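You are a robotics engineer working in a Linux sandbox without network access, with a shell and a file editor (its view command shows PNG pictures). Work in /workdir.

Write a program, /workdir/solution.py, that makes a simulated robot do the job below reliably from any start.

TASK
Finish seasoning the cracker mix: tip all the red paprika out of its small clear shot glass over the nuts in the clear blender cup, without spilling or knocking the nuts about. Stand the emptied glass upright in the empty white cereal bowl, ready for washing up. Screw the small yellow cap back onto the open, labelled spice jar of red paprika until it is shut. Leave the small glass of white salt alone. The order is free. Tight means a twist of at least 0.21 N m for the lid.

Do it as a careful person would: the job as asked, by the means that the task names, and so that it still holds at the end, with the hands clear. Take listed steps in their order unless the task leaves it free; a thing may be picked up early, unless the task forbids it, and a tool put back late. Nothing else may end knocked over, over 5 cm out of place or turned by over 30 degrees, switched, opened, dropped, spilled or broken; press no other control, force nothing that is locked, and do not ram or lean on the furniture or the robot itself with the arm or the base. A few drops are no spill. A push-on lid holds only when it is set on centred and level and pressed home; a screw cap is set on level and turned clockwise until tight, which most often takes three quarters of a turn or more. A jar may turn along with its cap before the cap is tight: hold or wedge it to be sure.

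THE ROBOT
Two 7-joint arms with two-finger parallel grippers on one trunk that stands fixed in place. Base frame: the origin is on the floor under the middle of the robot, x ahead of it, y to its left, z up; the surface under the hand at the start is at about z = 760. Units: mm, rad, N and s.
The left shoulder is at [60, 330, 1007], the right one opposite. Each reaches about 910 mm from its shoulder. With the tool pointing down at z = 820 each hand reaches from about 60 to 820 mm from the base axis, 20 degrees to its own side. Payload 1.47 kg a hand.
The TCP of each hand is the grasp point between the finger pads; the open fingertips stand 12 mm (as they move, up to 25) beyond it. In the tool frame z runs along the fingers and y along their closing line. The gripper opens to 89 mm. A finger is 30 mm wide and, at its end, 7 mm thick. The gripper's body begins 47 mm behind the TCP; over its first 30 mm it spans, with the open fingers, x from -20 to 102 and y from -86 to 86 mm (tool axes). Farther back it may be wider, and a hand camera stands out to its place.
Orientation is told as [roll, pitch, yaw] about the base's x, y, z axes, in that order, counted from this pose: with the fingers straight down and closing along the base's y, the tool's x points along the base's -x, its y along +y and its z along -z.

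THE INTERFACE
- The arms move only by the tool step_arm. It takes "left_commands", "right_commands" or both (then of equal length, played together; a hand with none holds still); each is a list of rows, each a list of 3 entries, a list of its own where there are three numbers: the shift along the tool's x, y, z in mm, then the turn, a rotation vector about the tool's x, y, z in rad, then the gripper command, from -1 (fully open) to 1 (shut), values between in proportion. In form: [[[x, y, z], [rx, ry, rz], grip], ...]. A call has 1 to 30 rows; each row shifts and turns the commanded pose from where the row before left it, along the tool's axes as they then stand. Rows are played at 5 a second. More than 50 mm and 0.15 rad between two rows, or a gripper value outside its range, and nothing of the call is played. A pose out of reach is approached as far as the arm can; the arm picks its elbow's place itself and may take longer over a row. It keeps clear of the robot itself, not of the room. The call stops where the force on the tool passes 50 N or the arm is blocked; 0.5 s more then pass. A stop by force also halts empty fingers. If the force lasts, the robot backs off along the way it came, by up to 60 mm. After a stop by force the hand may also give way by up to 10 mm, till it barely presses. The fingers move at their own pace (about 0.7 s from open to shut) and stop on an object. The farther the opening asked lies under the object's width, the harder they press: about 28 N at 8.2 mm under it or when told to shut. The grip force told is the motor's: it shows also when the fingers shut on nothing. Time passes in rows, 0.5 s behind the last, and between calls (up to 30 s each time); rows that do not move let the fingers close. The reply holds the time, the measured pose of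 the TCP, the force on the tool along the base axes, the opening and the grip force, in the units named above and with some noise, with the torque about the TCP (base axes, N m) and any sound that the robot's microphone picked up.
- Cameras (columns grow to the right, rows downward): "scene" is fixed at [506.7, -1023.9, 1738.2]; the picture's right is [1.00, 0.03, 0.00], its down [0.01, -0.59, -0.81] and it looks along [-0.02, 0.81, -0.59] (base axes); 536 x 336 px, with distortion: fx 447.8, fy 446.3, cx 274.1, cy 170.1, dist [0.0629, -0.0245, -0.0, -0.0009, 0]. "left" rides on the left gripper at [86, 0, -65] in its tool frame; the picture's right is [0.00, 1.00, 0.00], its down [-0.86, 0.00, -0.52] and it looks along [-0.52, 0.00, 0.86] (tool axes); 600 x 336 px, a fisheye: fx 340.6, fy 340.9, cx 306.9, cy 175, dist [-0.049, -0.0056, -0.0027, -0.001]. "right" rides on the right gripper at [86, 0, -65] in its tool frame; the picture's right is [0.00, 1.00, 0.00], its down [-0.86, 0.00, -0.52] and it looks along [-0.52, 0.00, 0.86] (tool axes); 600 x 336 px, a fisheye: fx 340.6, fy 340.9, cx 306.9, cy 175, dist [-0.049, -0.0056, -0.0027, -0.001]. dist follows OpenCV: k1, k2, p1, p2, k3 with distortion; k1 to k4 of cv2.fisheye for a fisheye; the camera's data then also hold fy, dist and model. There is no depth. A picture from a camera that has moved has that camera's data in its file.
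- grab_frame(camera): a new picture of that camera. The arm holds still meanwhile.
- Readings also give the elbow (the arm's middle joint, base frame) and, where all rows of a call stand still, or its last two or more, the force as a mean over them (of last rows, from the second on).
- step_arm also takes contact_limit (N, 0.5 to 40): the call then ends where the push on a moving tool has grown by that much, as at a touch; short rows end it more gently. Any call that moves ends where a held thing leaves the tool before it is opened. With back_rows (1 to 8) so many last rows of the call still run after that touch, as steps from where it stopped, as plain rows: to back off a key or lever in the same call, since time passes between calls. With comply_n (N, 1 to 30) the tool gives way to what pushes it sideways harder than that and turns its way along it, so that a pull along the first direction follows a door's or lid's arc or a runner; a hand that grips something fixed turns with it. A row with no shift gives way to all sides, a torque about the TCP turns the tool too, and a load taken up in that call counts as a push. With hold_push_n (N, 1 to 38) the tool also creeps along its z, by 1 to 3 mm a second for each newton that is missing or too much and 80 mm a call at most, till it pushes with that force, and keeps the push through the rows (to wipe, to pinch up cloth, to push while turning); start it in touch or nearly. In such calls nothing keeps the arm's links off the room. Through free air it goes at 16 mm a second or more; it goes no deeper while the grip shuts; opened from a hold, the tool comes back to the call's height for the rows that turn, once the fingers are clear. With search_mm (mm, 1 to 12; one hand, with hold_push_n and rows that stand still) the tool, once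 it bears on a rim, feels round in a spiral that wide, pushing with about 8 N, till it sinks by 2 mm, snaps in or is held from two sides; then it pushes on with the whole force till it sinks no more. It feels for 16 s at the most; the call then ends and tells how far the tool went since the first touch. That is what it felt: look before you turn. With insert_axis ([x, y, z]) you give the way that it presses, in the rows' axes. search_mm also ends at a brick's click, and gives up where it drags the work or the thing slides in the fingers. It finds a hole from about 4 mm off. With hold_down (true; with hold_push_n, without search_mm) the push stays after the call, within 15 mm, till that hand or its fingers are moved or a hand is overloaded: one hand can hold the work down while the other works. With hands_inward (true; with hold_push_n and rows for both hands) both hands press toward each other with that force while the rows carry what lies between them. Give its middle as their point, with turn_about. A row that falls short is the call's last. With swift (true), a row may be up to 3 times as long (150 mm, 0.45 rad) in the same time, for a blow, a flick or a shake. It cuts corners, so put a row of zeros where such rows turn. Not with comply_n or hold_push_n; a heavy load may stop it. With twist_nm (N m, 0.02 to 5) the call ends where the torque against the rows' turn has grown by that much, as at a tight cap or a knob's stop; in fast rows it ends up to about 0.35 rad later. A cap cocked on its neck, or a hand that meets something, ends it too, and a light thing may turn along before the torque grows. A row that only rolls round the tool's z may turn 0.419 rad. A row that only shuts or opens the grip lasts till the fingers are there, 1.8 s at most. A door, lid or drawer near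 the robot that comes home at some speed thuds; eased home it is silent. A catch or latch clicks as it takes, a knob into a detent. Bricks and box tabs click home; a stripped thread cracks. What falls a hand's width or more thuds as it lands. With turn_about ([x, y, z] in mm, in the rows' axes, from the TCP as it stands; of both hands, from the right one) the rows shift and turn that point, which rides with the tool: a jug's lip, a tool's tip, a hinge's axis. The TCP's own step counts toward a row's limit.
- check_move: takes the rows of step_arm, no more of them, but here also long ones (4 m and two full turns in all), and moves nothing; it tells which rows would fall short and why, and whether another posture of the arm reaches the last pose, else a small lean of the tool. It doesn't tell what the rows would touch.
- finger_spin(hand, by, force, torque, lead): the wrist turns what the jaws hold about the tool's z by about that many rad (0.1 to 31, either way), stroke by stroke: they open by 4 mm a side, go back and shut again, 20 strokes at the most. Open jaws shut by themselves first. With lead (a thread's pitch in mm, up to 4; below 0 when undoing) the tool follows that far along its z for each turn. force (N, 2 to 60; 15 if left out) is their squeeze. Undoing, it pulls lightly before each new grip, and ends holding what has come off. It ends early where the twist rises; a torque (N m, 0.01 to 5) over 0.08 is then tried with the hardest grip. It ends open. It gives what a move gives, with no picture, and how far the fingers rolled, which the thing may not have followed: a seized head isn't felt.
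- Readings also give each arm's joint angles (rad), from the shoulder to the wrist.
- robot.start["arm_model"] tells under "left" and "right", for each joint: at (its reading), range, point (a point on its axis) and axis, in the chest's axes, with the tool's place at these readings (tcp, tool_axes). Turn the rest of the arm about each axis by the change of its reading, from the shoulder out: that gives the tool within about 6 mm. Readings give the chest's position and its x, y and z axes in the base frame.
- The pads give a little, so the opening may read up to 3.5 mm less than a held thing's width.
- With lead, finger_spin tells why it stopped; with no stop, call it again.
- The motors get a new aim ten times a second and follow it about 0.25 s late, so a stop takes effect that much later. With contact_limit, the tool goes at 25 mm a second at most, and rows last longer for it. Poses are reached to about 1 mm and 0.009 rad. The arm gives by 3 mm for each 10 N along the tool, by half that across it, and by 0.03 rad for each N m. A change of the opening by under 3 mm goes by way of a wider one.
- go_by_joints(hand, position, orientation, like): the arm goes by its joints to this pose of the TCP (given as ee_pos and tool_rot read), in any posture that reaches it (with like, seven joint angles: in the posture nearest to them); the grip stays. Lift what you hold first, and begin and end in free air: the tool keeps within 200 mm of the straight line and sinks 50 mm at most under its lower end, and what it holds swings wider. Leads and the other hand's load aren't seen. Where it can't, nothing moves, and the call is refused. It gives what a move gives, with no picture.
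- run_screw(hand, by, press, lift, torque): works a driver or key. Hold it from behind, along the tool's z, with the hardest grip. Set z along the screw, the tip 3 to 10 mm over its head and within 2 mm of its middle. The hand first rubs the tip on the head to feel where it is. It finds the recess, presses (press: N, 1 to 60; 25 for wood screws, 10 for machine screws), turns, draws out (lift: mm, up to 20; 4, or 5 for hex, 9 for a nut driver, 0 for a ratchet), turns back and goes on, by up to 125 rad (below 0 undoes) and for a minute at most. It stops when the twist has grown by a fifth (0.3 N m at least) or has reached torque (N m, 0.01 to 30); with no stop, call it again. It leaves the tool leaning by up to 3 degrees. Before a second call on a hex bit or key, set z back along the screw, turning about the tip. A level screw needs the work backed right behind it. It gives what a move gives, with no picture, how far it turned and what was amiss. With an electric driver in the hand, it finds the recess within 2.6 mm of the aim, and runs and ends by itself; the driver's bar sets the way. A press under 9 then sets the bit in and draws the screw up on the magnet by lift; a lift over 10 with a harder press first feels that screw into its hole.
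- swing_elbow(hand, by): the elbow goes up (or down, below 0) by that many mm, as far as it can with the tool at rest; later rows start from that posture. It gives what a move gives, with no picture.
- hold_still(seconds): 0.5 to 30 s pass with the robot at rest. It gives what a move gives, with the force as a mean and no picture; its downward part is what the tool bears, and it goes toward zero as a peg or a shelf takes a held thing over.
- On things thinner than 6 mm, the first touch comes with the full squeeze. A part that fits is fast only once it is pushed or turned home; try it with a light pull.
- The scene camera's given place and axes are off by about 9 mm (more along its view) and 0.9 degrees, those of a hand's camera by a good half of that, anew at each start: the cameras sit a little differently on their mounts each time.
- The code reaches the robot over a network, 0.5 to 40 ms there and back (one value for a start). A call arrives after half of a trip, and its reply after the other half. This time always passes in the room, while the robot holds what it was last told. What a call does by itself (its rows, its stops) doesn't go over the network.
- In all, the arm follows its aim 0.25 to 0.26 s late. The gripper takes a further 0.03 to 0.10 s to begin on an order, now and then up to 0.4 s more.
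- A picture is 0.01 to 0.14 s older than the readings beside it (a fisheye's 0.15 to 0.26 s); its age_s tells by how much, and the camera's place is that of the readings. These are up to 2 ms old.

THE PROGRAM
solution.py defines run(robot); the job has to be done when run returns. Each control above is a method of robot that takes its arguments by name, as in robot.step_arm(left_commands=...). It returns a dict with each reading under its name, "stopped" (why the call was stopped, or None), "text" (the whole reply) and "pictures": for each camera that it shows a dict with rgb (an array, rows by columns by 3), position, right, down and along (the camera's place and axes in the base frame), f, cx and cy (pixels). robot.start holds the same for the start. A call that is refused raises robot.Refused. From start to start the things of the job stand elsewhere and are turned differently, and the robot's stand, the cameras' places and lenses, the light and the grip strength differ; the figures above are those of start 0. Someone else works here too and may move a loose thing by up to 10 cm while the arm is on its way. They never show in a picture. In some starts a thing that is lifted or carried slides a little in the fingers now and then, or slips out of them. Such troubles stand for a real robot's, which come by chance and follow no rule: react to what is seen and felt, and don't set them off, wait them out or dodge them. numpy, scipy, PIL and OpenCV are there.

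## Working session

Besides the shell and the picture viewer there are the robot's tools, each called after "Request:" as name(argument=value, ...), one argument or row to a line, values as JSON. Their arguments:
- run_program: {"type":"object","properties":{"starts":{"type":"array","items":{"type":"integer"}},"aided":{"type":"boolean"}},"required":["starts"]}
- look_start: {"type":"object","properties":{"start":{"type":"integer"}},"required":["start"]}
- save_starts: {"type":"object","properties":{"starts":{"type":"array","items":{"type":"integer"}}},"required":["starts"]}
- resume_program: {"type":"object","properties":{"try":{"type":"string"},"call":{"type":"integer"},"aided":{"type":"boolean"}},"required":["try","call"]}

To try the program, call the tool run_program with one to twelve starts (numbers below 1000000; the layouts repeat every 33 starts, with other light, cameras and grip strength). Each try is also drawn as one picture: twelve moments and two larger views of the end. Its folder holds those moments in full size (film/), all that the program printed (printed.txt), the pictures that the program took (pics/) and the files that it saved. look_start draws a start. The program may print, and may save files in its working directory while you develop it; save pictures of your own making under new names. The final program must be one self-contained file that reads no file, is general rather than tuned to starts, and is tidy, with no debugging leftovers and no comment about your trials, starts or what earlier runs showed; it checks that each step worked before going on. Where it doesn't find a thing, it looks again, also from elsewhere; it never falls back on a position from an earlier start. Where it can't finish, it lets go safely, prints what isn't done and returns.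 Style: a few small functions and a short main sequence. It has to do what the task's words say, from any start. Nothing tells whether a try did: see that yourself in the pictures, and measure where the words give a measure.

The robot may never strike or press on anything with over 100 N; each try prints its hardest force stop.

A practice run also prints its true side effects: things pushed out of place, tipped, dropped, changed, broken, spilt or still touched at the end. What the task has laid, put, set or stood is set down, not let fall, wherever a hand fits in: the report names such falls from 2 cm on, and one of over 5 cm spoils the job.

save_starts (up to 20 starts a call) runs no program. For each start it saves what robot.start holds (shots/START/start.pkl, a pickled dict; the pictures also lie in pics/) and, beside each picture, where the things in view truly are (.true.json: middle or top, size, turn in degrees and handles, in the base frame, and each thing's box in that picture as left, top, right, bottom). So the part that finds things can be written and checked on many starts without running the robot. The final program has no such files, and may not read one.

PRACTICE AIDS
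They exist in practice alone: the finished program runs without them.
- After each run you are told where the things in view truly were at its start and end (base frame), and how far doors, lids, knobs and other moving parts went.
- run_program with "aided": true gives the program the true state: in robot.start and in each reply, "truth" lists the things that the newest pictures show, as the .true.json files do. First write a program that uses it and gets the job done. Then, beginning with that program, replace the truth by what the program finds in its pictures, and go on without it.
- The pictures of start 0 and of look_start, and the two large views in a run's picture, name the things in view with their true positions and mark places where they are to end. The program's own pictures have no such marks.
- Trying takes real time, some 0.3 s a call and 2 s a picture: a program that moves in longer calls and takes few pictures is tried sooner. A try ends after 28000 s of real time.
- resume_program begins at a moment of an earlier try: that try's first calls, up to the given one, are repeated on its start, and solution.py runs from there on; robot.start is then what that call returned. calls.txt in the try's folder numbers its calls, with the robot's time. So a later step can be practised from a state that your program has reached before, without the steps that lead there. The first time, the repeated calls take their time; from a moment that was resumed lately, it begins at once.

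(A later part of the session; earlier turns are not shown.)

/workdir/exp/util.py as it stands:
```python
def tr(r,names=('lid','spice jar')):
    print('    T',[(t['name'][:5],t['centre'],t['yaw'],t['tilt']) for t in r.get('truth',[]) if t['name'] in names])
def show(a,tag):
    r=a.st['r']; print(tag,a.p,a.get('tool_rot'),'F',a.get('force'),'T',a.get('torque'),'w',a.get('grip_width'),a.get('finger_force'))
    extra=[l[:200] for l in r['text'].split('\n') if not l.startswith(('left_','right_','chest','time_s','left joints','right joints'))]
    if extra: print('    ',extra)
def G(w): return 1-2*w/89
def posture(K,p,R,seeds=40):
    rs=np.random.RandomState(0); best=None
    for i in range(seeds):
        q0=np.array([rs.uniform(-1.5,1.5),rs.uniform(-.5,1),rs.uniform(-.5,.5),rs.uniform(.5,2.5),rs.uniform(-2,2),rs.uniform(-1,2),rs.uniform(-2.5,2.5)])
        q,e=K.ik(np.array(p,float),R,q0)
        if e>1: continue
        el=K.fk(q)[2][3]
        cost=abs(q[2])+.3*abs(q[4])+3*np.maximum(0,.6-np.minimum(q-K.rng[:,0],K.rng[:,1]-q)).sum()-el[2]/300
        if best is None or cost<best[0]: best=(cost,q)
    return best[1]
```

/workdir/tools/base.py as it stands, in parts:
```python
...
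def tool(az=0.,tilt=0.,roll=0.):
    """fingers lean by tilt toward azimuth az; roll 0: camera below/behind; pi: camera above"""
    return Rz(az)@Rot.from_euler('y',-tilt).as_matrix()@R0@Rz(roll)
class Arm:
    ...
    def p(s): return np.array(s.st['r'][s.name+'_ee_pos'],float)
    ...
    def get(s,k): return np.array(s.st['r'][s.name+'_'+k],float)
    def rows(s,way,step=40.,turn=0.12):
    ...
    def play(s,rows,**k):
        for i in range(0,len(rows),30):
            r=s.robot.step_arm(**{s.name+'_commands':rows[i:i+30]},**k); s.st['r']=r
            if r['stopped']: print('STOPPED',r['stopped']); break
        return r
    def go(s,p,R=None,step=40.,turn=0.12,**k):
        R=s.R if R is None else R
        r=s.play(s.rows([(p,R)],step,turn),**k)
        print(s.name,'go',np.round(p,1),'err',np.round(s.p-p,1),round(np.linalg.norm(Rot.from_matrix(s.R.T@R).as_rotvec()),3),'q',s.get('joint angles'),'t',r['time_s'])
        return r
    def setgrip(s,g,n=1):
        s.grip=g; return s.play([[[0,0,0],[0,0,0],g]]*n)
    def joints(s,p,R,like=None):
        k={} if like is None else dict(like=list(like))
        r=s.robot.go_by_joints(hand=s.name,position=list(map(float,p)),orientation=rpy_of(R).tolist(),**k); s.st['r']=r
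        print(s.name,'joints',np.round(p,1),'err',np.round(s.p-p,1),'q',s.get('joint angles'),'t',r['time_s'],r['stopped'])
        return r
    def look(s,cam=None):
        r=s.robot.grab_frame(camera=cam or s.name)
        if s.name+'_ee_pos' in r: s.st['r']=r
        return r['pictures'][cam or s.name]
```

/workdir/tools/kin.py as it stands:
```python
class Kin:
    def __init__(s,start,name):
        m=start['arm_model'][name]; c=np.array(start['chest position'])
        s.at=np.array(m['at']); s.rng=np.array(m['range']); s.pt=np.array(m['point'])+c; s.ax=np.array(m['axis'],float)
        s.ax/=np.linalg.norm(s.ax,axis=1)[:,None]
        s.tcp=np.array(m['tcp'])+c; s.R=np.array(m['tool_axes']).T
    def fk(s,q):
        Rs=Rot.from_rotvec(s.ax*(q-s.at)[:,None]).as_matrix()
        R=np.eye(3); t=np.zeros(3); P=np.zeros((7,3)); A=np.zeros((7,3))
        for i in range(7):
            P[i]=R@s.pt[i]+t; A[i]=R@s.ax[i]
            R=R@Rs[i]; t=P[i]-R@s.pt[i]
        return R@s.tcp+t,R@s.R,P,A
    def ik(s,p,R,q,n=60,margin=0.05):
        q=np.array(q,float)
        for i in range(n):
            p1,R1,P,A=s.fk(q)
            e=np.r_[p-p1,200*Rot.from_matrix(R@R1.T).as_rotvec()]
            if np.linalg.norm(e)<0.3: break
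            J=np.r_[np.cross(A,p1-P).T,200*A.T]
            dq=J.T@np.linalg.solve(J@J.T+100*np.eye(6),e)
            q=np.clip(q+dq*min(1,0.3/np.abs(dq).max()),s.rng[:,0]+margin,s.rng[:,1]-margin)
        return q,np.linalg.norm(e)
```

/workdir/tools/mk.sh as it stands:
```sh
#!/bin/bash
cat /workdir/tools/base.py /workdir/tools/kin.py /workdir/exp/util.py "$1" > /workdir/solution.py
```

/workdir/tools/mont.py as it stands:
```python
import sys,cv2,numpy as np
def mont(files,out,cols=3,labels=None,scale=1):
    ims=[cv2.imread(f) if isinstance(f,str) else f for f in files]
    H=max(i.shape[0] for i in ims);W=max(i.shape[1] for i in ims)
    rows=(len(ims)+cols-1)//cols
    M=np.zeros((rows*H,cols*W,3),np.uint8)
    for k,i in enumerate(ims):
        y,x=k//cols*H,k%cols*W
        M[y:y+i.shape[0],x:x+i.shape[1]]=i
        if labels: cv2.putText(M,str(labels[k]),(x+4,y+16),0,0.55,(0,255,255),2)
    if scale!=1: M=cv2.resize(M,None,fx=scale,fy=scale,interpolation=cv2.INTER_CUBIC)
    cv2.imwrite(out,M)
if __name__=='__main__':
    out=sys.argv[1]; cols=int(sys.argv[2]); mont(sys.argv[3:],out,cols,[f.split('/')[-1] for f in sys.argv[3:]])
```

```bash
cd /workdir; d=runs/009_start6; sed 's/  */ /g' $d/printed.txt | grep -v '^ L ' | cut -c1-260 | head -66; python3 tools/mont.py view/a.png 3 $(ls $d/pics/*.png | grep -v 000_ | head -12)
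```

```text
left go [ 350 350 1100] err [-2.1 -0.4 0.6] 0.002 q [ 1.011 -0.89 -0.616 2.182 -0.471 1.73 -2.634] t 1.8
[-0.61 0.23 0.03 2.31 0.98 1.73 -2.64]
left joints [409. 305. 932.] err [ 0.1 -0.5 0. ] q [-0.613 0.236 0.031 2.311 0.981 1.731 -2.642] t 5.4 None
left go [409. 305. 812.] err [-0.6 1.3 0.7] 0.007 q [-0.599 0.565 0.035 2.246 0.976 1.56 -2.85 ] t 6.9
left go [409. 305. 812.] err [ 1.6 0.4 -0.6] 0.006 q [-0.597 0.576 0.04 2.232 0.974 1.564 -2.855] t 7.6
left go [409. 245. 812.] err [-1.6 -0.3 -0.4] 0.005 q [-0.525 0.518 0.112 2.353 1.098 1.463 -2.866] t 9.2
left go [409. 245. 812.] err [ 0.4 0.3 -0.3] 0.006 q [-0.529 0.524 0.112 2.346 1.098 1.466 -2.873] t 9.9
 T [('spice', [409.0, 233.0, 810.0], 47.0, 0), ('lid', [470.0, -30.0, 769.0], -90.0, 0)]
hold [409.7 245.3 811.8] [-0.031 1.396 1.536] F [-1.1 -0.1 0. ] T [ 0. -0.01 0.01] w 41.8 25.2
 T [('spice', [410.0, 232.0, 810.0], 47.0, 0), ('lid', [470.0, -30.0, 769.0], -90.0, 0)]
right joints [470. -30. 950.] err [-0.5 0. -0.3] q [0.632 0.14 0.002 1.923 0. 1.077 1.702] t 18.0 None
right go [470. -30. 787.] err [-0.8 0.7 -0.4] 0.006 q [ 0.586 0.396 0.049 2.087 -0.031 0.661 1.731] t 20.3
right go [470. -30. 787.] err [ 0.4 -0.2 -0.1] 0.005 q [ 0.583 0.398 0.049 2.084 -0.031 0.663 1.719] t 21.0
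grip [470.5 -30.2 786.8] [2.000e-03 0.000e+00 2.075e+00] F [0.7 0.3 0.5] T [-0.01 0. 0.01] w 38.5 24.6
right go [470. -30. 910.] err [-0.4 -1.2 1.2] 0.005 q [ 0.576 0.18 0.058 1.988 -0.012 0.974 1.707] t 23.6
right go [410. 153. 910.] err [ 1. 1.8 -0.1] 0.006 q [ 0.824 0.485 0.154 1.557 -0.082 1.105 2.072] t 25.7
right go [410. 233. 895.] err [ 0.1 -1.3 -1.3] 0.007 q [ 0.92 0.747 0.148 1.185 -0.108 1.213 2.143] t 27.6
right go [410. 233. 895.] err [ 0.7 -0.3 -0.1] 0.007 q [ 0.92 0.75 0.15 1.176 -0.11 1.218 2.135] t 28.3
over [410.7 232.7 894.9] [-5.000e-03 -2.000e-03 2.075e+00] F [-0.5 0.3 0.6] T [0. 0. 0.] w 39.0 24.9
 T [('spice', [410.0, 232.0, 810.0], 47.0, 0), ('lid', [411.0, 233.0, 868.0], -87.0, 0)]
STOPPED stopped in row 10 (right hand): the force on the tool changed by as much as was asked; the commanded pose now lies on the row's line, as far along as the tool got
touch [410. 233.1 884.6] [2.000e-03 4.000e-03 2.073e+00] F [-1.1 -0.9 0.1] T [-0.05 -0.01 -0.02] w 39.0 24.7
 ["stopped in row 10 (right hand): the force on the tool changed by as much as was asked; the commanded pose now lies on the row's line, as far along as the tool got"]
 T [('spice', [410.0, 233.0, 810.0], 47.0, 0), ('lid', [410.0, 233.0, 858.0], -87.0, 0)]
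right hand would fall short: row 16, 17, 18, 19, 20, 21, 22, 23, 24, 25 (row 16: joint 7 at its end (1 is at the shoulder); short by 0.0 mm and 0.105 rad; another posture of the arm reaches the last pose)
every row is in reach
turn [410.2 233.6 884.1] [0. 0.002 1.075] F [-1.2 -3.3 4.6] T [-0.15 -0.14 0.01] w 39.0 25.0
 T [('spice', [410.0, 234.0, 810.0], 47.0, 0), ('lid', [410.0, 234.0, 857.0], -144.0, 0)]
regrip [410.1 233.5 880.9] [0.005 0. 2.075] F [-0.4 -0.6 0.3] T [-0.03 -0.01 -0.01] w 38.9 24.6
turn [410.3 233.8 880.2] [0. 0.002 1.073] F [-1.3 -2.4 5.9] T [-0.13 0.05 0.04] w 38.9 25.0
 T [('spice', [410.0, 233.0, 810.0], 47.0, 1), ('lid', [410.0, 234.0, 856.0], 158.0, 0)]
regrip [409.7 233.9 876.7] [4.000e-03 1.000e-03 2.079e+00] F [ 0.4 -0.2 -0.5] T [ 0. 0.02 -0.03] w 39.3 24.8
turn [410.2 234.1 876. ] [-0.002 0.004 1.073] F [-2.5 -2.6 3.9] T [-0.11 0.01 0.03] w 39.3 24.6
 T [('spice', [410.0, 233.0, 810.0], 47.0, 0), ('lid', [410.0, 234.0, 856.0], 101.0, 0)]
regrip [410.1 233.9 872.9] [ 2.000e-03 -4.000e-03 2.077e+00] F [-0.8 -0.7 1.3] T [ 0.01 -0.01 -0.03] w 38.7 24.9
turn [410.4 234. 872.2] [-3.000e-03 -1.000e-03 1.075e+00] F [-1.8 -1.6 3.8] T [-0.11 -0.04 0.02] w 38.7 24.8
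 T [('spice', [410.0, 233.0, 810.0], 47.0, 0), ('lid', [410.0, 234.0, 855.0], 43.0, 0)]
regrip [409.8 234.1 869.3] [ 1.000e-03 -2.000e-03 2.077e+00] F [-0.2 -0.1 0.3] T [0.01 0.04 0.02] w 38.7 25.2
STOPPED stopped in row 5 (right hand): the torque grew by the amount asked; the commanded pose is now the measured one
turn [410. 234.2 869.1] [ 0. -0.002 1.697] F [-0.8 -0.4 -0.2] T [-0.03 -0.01 -0.17] w 38.7 24.6
 ['stopped in row 5 (right hand): the torque grew by the amount asked; the commanded pose is now the measured one']
 ['stopped in row 5 (right hand): the torque grew by the amount asked; the commanded pose is now the measured one']
 T [('spice', [410.0, 233.0, 810.0], 47.0, 0), ('lid', [410.0, 234.0, 855.0], 21.0, 0)]
more [409.8 234.3 869. ] [ 0. -0.002 1.674] F [ 0.2 -0.1 0.5] T [ 0.01 -0.01 0.19] w 38.7 24.7
 T [('spice', [410.0, 233.0, 810.0], 46.0, 0), ('lid', [410.0, 234.0, 855.0], 20.0, 0)]
more [409.8 234.2 869. ] [ 0. -0.002 1.644] F [-0.4 -0.8 -0.1] T [0.06 0.02 0.21] w 38.7 24.3
 T [('spice', [410.0, 233.0, 810.0], 46.0, 0), ('lid', [410.0, 234.0, 855.0], 18.0, 0)]
more [409.8 234.3 869. ] [0. 0. 1.616] F [-0.1 -1.3 1. ] T [0.03 0. 0.22] w 38.7 24.7
 T [('spice', [410.0, 233.0, 810.0], 46.0, 0), ('lid', [410.0, 234.0, 855.0], 17.0, 0)]
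more [409.9 234.1 869. ] [ 0. -0.002 1.59 ] F [-1. 0.5 0.1] T [ 0.07 -0.02 0.29] w 38.7 24.8
 T [('spice', [410.0, 233.0, 810.0], 46.0, 0), ('lid', [410.0, 234.0, 855.0], 15.0, 0)]
more [410. 234. 869.] [ 0. -0.002 1.558] F [-0.9 0.3 0.6] T [ 0.02 -0.03 0.3 ] w 38.7 25.2
 T [('spice', [410.0, 233.0, 810.0], 46.0, 0), ('lid', [410.0, 233.0, 855.0], 14.0, 0)]
more [410.2 233.9 869. ] [ 0.002 -0.002 1.529] F [-1.5 0.4 0. ] T [-0.02 0. 0.31] w 38.7 25.0
 T [('spice', [410.0, 233.0, 810.0], 46.0, 0), ('lid', [410.0, 233.0, 855.0], 12.0, 0)]
more [410.1 233.9 868.9] [ 0.002 -0.002 1.504] F [-1.4 0.5 0. ] T [ 0.02 -0.05 0.39] w 38.7 24.6
 T [('spice', [410.0, 233.0, 810.0], 46.0, 0), ('lid', [410.0, 233.0, 855.0], 10.0, 0)]
more [409.9 234. 868.9] [ 0. -0.002 1.469] F [-1.6 -1.2 -0.1] T [-0.02 -0.02 0.33] w 38.7 24.9
 T [('spice', [410.0, 233.0, 810.0], 46.0, 0), ('lid', [410.0, 233.0, 855.0], 9.0, 0)]
more [409.8 234.1 868.9] [-0.002 0. 1.442] F [-0.1 -0.8 0.3] T [-0.01 0.03 0.35] w 38.7 24.6
 T [('spice', [410.0, 233.0, 810.0], 46.0, 0), ('lid', [410.0, 234.0, 855.0], 7.0, 0)]
more [409.8 234.1 868.9] [-0.002 0. 1.416] F [-0.2 -1.2 0.3] T [-0.04 0. 0.4 ] w 38.7 25.4
 T [('spice', [410.0, 233.0, 810.0], 46.0, 0), ('lid', [410.0, 234.0, 855.0], 5.0, 0)]
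more [409.8 234.2 868.9] [-0.002 0. 1.378] F [ 0.4 0.2 -0.3] T [0.01 0. 0.4 ] w 38.7 24.7
 T [('spice', [410.0, 233.0, 810.0], 45.0, 0), ('lid', [410.0, 234.0, 855.0], 3.0, 0)]
more [410.3 234.7 868.8] [-0.002 0.002 1.354] F [-0.4 -1.7 1.4] T [-0.02 0.03 0.38] w 38.7 24.4
```

View /workdir/view/a.png

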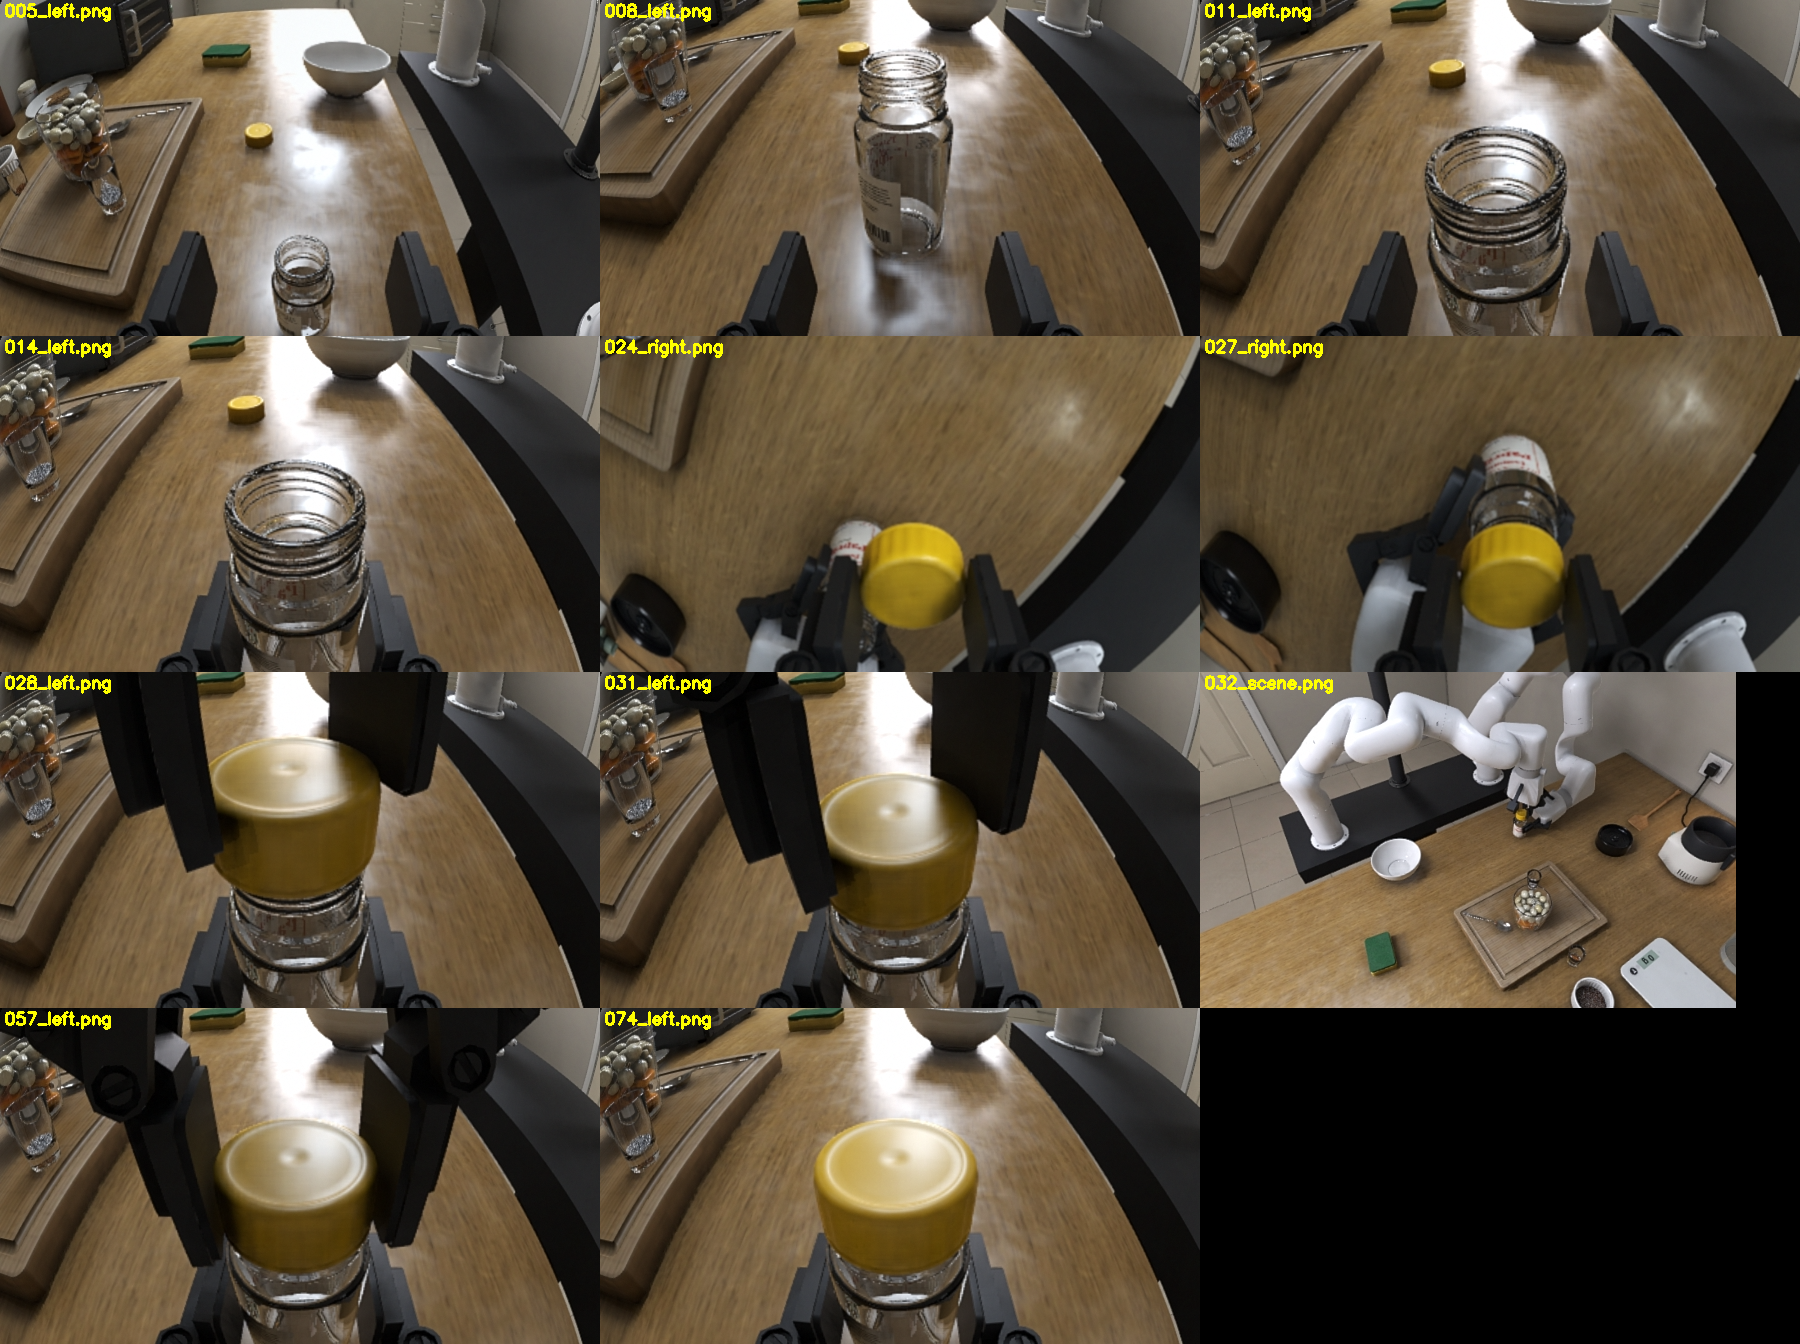

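```bash
cd /workdir; cat > exp/e7.py <<'E'
def trg(r):
    print('    T',[(t['name'][:9],t['centre'],t['tilt'],[k for k in t if k not in('name','centre','size','yaw','tilt','foot_top_z','box')]) for t in r.get('truth',[]) if 'papr' in t['name']])
def run(robot):
    st={'r':robot.start}; L=Arm(robot,'left',st); Rr=Arm(robot,'right',st)
    KL,KR=Kin(robot.start,'left'),Kin(robot.start,'right')
    T={t['name']:t for t in robot.start['truth']}
    g=np.array(T['paprika glass']['centre']); B=np.array(T['blender cup']['centre']); bowl=np.array(T['bowl']['top'])
    Rr.go([250,-450,1100],tool())
    al=np.radians(45); az=np.radians(-60); f=np.array([np.cos(az),np.sin(az),0]); up=np.array([0,0,1.])
    RG=tool(az,al,np.pi); rim=g+28*up; p=rim-6*up-2*f
    L.setgrip(G(58))
    pre=p-45*RG[:,2]+25*up
    L.joints(pre+100*up,RG,posture(KL,pre+100*up,RG)); L.look()
    L.go(pre,RG,step=25); L.go(pre,RG); L.look()
    L.go(p,RG,step=10); L.go(p,RG); L.look()
    L.setgrip(1); show(L,'grip'); trg(st['r'])
    rim_t=RG.T@(rim-p); g_t=RG.T@up; f_t=RG.T@f; lip=rim_t+19*f_t
    L.go([p[0],p[1],975],RG,step=15); show(L,'lift'); trg(st['r']); L.look()
    S=np.array([B[0]-200,B[1]+60,985])
    L.go(S,tool(az,0,np.pi),step=20,turn=.08); trg(st['r']); L.look()
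    azp=np.radians(15)
    way=[(S,tool(az+(azp-np.pi-az)*t,0,np.pi)) for t in (.5,1)]
    L.play(L.rows(way,20,.12)); show(L,'spun'); trg(st['r']); print(L.get('joint angles'))
    fp=np.array([np.cos(azp),np.sin(azp),0])
    def pose(th,z):
        R=tool(azp,np.radians(th)-al,0); return np.array([B[0],B[1],z])+10*fp-R@lip,R
    L.go(*pose(60,955),step=20,turn=.06); L.look()
    for th,z in [(70,930),(80,915),(90,905),(97,900),(104,900),(111,900),(118,900),(125,900),(132,902)]:
        L.go(*pose(th,z),step=6,turn=.03); st['r']=robot.hold_still(seconds=.8); show(L,f'th{th}'); trg(st['r']); L.look()
    L.look('scene')
    L.go(*pose(100,930),step=15,turn=.08); L.go(*pose(70,960),step=15,turn=.08)
    L.go(S,tool(azp,0,0),step=25); L.look()
    azb=np.radians(-55)
    way=[(S,tool(azp-np.pi+(azb-azp+np.pi)*t,0,np.pi)) for t in (.5,1)]
    L.play(L.rows(way,20,.14)); 
    RB=tool(azb,al,np.pi)
    pb=bowl+56*up-RB@rim_t
    L.go(pb+140*up,RB,step=25); L.look()
    L.go(pb+10*up,RB,step=20); L.go(pb+10*up,RB); L.look(); trg(st['r'])
    L.play(L.rows([(pb-6*up,RB)],1.),contact_limit=3); show(L,'down'); trg(st['r']); L.look()
    L.setgrip(G(56)); L.go(L.p+100*up,RB,step=15); L.look(); trg(st['r'])
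    L.go([B[0]-60,B[1],980],tool(-.4,.5,np.pi)); L.look()
E
tools/mk.sh exp/e7.py
```

```text
(no output)
```

Request:
run_program(
  starts=[24],
  aided=true,
)

```text
start 24: the program ran to its end; ended at 76 s after 63 calls; force stops 0; side effects: none; picture: runs/010_start24/film.png
truly, at the start (base frame, mm): paprika glass middle [738.0, 150.0, 816.0], turned -109.0 degrees; blender cup middle [698.0, 51.0, 838.0], turned -90.0 degrees; bowl top [406.0, -167.0, 768.0], turned -68.0 degrees; spice jar middle [410.0, 52.0, 810.0], turned 134.0 degrees; cereal bowl middle [406.0, -167.0, 794.0], turned -68.0 degrees; lid middle [470.0, -30.0, 769.0], turned -90.0 degrees; macadamia nut middle [668.0, 53.0, 867.0], turned 6.0 degrees
truly, at the end (base frame, mm): paprika glass middle [408.0, -168.0, 796.0], turned -104.0 degrees; blender cup middle [698.0, 51.0, 838.0], turned -90.0 degrees; bowl top [406.0, -167.0, 768.0], turned -68.0 degrees; spice jar middle [410.0, 52.0, 810.0], turned 134.0 degrees; macadamia nut middle [668.0, 54.0, 866.0], turned 6.0 degrees; macadamia nut middle [674.0, 70.0, 865.0], turned 162.0 degrees; macadamia nut middle [663.0, 42.0, 858.0], turned 13.0 degrees; macadamia nut middle [670.0, 29.0, 860.0], turned 117.0 degrees; macadamia nut middle [682.0, 38.0, 859.0], turned 165.0 degrees; macadamia nut middle [691.0, 56.0, 860.0], turned 29.0 degrees; macadamia nut middle [688.0, 18.0, 862.0], turned 97.0 degrees; macadamia nut middle [704.0, 14.0, 871.0], turned 178.0 degrees; macadamia nut middle [686.0, 82.0, 860.0], turned 24.0 degrees; macadamia nut middle [669.0, 48.0, 848.0], turned 174.0 degrees; macadamia nut middle [703.0, 33.0, 862.0], turned 31.0 degrees; macadamia nut middle [703.0, 86.0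, 864.0], turned 174.0 degrees
8 -1.016] t 41.3
th111 [705.7  53.4 922. ] [ 0.005 -1.148  0.257] F [ 0.   0.  -1.6] T [ 0.01  0.01 -0.02] w 39.9 27.7
    T [('paprika g', [727.0, 59.0, 927.0], 111, [])]
left go [703.3  52.4 921.4] err [ 0.3 -1.1 -0.2] 0.004 q [ 1.377  0.906 -1.077  1.754 -1.37   0.295 -0.773] t 44.2
th118 [703.4  51.  920.9] [-0.012 -1.279  0.272] F [-0.2  0.4 -1.1] T [ 0.    0.02 -0.02] w 39.9 28.2
    T [('paprika g', [724.0, 56.0, 929.0], 118, [])]
left go [700.8  51.7 920.6] err [1.  0.4 1.6] 0.006 q [ 1.45   1.014 -1.152  1.761 -1.491  0.335 -0.55 ] t 46.8
th125 [701.8  52.4 922. ] [ 0.005 -1.396  0.251] F [-0.4  0.6  0.2] T [0.02 0.03 0.05] w 39.9 27.8
    T [('paprika g', [721.0, 57.0, 932.0], 125, [])]
left go [698.4  51.1 921.6] err [-0.3 -0.1 -1. ] 0.009 q [ 1.497  1.105 -1.169  1.766 -1.518  0.435 -0.429] t 49.7
th132 [697.9  50.7 920.7] [ 0.009 -1.518  0.26 ] F [ 0.5 -0.2 -0.9] T [-0.03  0.02  0.03] w 39.9 27.7
    T [('paprika g', [716.0, 55.0, 934.0], 132, [])]
left go [709.8  54.2 951.7] err [ 0.2 -0.4 -0.6] 0.005 q [ 1.061  0.599 -0.696  1.719 -0.922  0.379 -1.515] t 53.1
left go [720.   56.9 977.7] err [-0.5  0.9 -0.4] 0.008 q [ 0.592  0.627 -0.185  1.274 -0.213  0.93  -2.323] t 55.0
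left go [498. 111. 985.] err [-0.3 -0.8  0.5] 0.008 q [ 0.545  0.051 -0.079  1.929  0.     1.157 -2.41 ] t 57.7
left go [ 404.9 -165.4  958. ] err [1.2 1.2 1.1] 0.011 q [ 0.894  0.141  0.068  2.29   0.021 -0.073 -0.017] t 64.7
left go [ 404.9 -165.4  828. ] err [ 0.4 -0.2  1.9] 0.004 q [ 0.92   0.48   0.065  2.299  0.084 -0.428 -0.084] t 67.4
left go [ 404.9 -165.4  828. ] err [-1.2 -0.  -0.4] 0.004 q [ 0.923  0.485  0.065  2.302  0.086 -0.435 -0.086] t 68.1
    T [('paprika g', [406.0, -168.0, 805.0], 1, [])]
STOPPED stopped in row 11 (left hand): the force on the tool changed by as much as was asked; the commanded pose now lies on the row's line, as far along as the tool got
down [ 405.4 -166.5  818.8] [-0.004  0.78   2.18 ] F [0.2 0.5 0.1] T [-0.03  0.02 -0.02] w 39.9 28.3
     ["stopped in row 11 (left hand): the force on the tool changed by as much as was asked; the commanded pose now lies on the row's line, as far along as the tool got"]
    T [('paprika g', [407.0, -169.0, 796.0], 1, [])]
left go [ 405.4 -166.4  918.7] err [-0.7  1.2  0.4] 0.006 q [ 0.979  0.232  0.009  2.307  0.127 -0.18  -0.108] t 73.9
    T [('paprika g', [408.0, -168.0, 796.0], 0, [])]
left go [638.  51. 980.] err [ 1.  -1.8 -1.7] 0.007 q [ 0.681  0.274 -0.243  1.866  0.086  0.511 -0.002] t 76.4
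```

```bash
cd /workdir; d=runs/010_start24; sed 's/  */ /g' $d/printed.txt | cut -c1-170 | head -28; python3 tools/mont.py view/a.png 3 $(ls $d/pics/*.png | grep -v 000_ | head -15); python3 tools/mont.py view/b.png 3 $(ls $d/pics/*.png | grep -v 000_ | tail -n +16)
```

```text
right go [ 250 -450 1100] err [ 1.7 0.4 -1.4] 0.0 q [ 0.853 -1.262 -0.545 2.264 -0.579 2.018 -2.745] t 2.9
left joints [721.1 179.3 994.8] err [ 0.3 -0.2 -0.3] q [ 0.075 0.426 -0.007 1.611 0.909 0.841 -1.522] t 5.9 None
left go [721.1 179.3 894.8] err [-0.6 1. 0.8] 0.004 q [ 0.038 0.548 0.059 1.691 1.056 0.695 -1.74 ] t 7.4
left go [721.1 179.3 894.8] err [-0.3 -0.6 -0.3] 0.002 q [ 0.042 0.552 0.061 1.689 1.058 0.689 -1.74 ] t 8.1
left go [737. 151.7 838. ] err [ 2.8 -0.8 -0.6] 0.002 q [ 0.065 0.717 0.101 1.587 1.098 0.607 -1.785] t 10.1
left go [737. 151.7 838. ] err [-0.8 0.1 0.4] 0.002 q [ 0.061 0.705 0.105 1.604 1.105 0.604 -1.794] t 10.8
grip [736.4 152.1 838.8] [0. 0.789 2.096] F [ 0.5 -0.6 2.3] T [-0.01 0.04 0.01] w 39.9 27.2
 T [('paprika g', [738.0, 150.0, 816.0], 1, [])]
left go [737. 151.7 975. ] err [-2.2 -1.4 0.4] 0.008 q [ 0.094 0.497 0.033 1.56 0.899 0.784 -1.496] t 15.0
lift [734.8 150.3 975.4] [0.004 0.78 2.092] F [ 1. 0.7 -0.9] T [-0.02 0. 0. ] w 39.9 28.0
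 T [('paprika g', [736.0, 148.0, 953.0], 1, [])]
left go [498. 111. 985.] err [ 0.9 0.2 -1.5] 0.007 q [ 0.485 0.059 -0.019 1.923 -0.005 1.161 -0.578] t 18.1
 T [('paprika g', [492.0, 123.0, 966.0], 45, [])]
spun [498.5 110.8 985.9] [-0.007 0. 0.263] F [ 0. 0.4 -0.2] T [0. 0. 0.01] w 39.9 27.7
 T [('paprika g', [512.0, 114.0, 968.0], 45, [])]
[ 4.190e-01 5.200e-02 4.400e-02 1.925e+00 2.000e-03 1.159e+00
 -2.417e+00]
left go [722.8 57.7 970.2] err [ 1. 0.4 -2.1] 0.006 q [ 0.471 0.771 -0.056 0.991 -0.145 1.18 -2.403] t 24.9
left go [720. 56.9 947.7] err [-1.3 -0.7 1.4] 0.007 q [ 0.548 0.632 -0.119 1.339 -0.279 0.855 -2.267] t 26.6
th70 [718.6 56. 948.9] [-0.007 -0.434 0.262] F [-0.4 0.2 -0.8] T [-0.02 -0.01 0.01] w 39.9 27.6
 T [('paprika g', [738.0, 61.0, 938.0], 70, [])]
left go [716.9 56.1 934.6] err [-0.3 0.7 1.2] 0.008 q [ 0.695 0.59 -0.279 1.531 -0.45 0.628 -2.075] t 29.7
th80 [716.7 56.8 935.6] [ 0.008 -0.614 0.255] F [-0.2 -0.1 -0.2] T [0.01 0.03 0.01] w 39.9 27.9
 T [('paprika g', [738.0, 62.0, 929.0], 80, [])]
left go [713.5 55.1 926. ] err [-0.1 1.1 -0.2] 0.005 q [ 0.848 0.59 -0.454 1.66 -0.689 0.45 -1.787] t 32.9
th90 [713.3 55.8 925.8] [-0.007 -0.782 0.267] F [ 0.2 0.3 -0.1] T [-0.03 0.01 -0.02] w 39.9 27.9
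 T [('paprika g', [735.0, 61.0, 923.0], 90, [])]
left go [710.9 54.5 921.6] err [ 1. 0. -0.6] 0.007 q [ 0.988 0.634 -0.618 1.7 -0.881 0.38 -1.545] t 35.8
```

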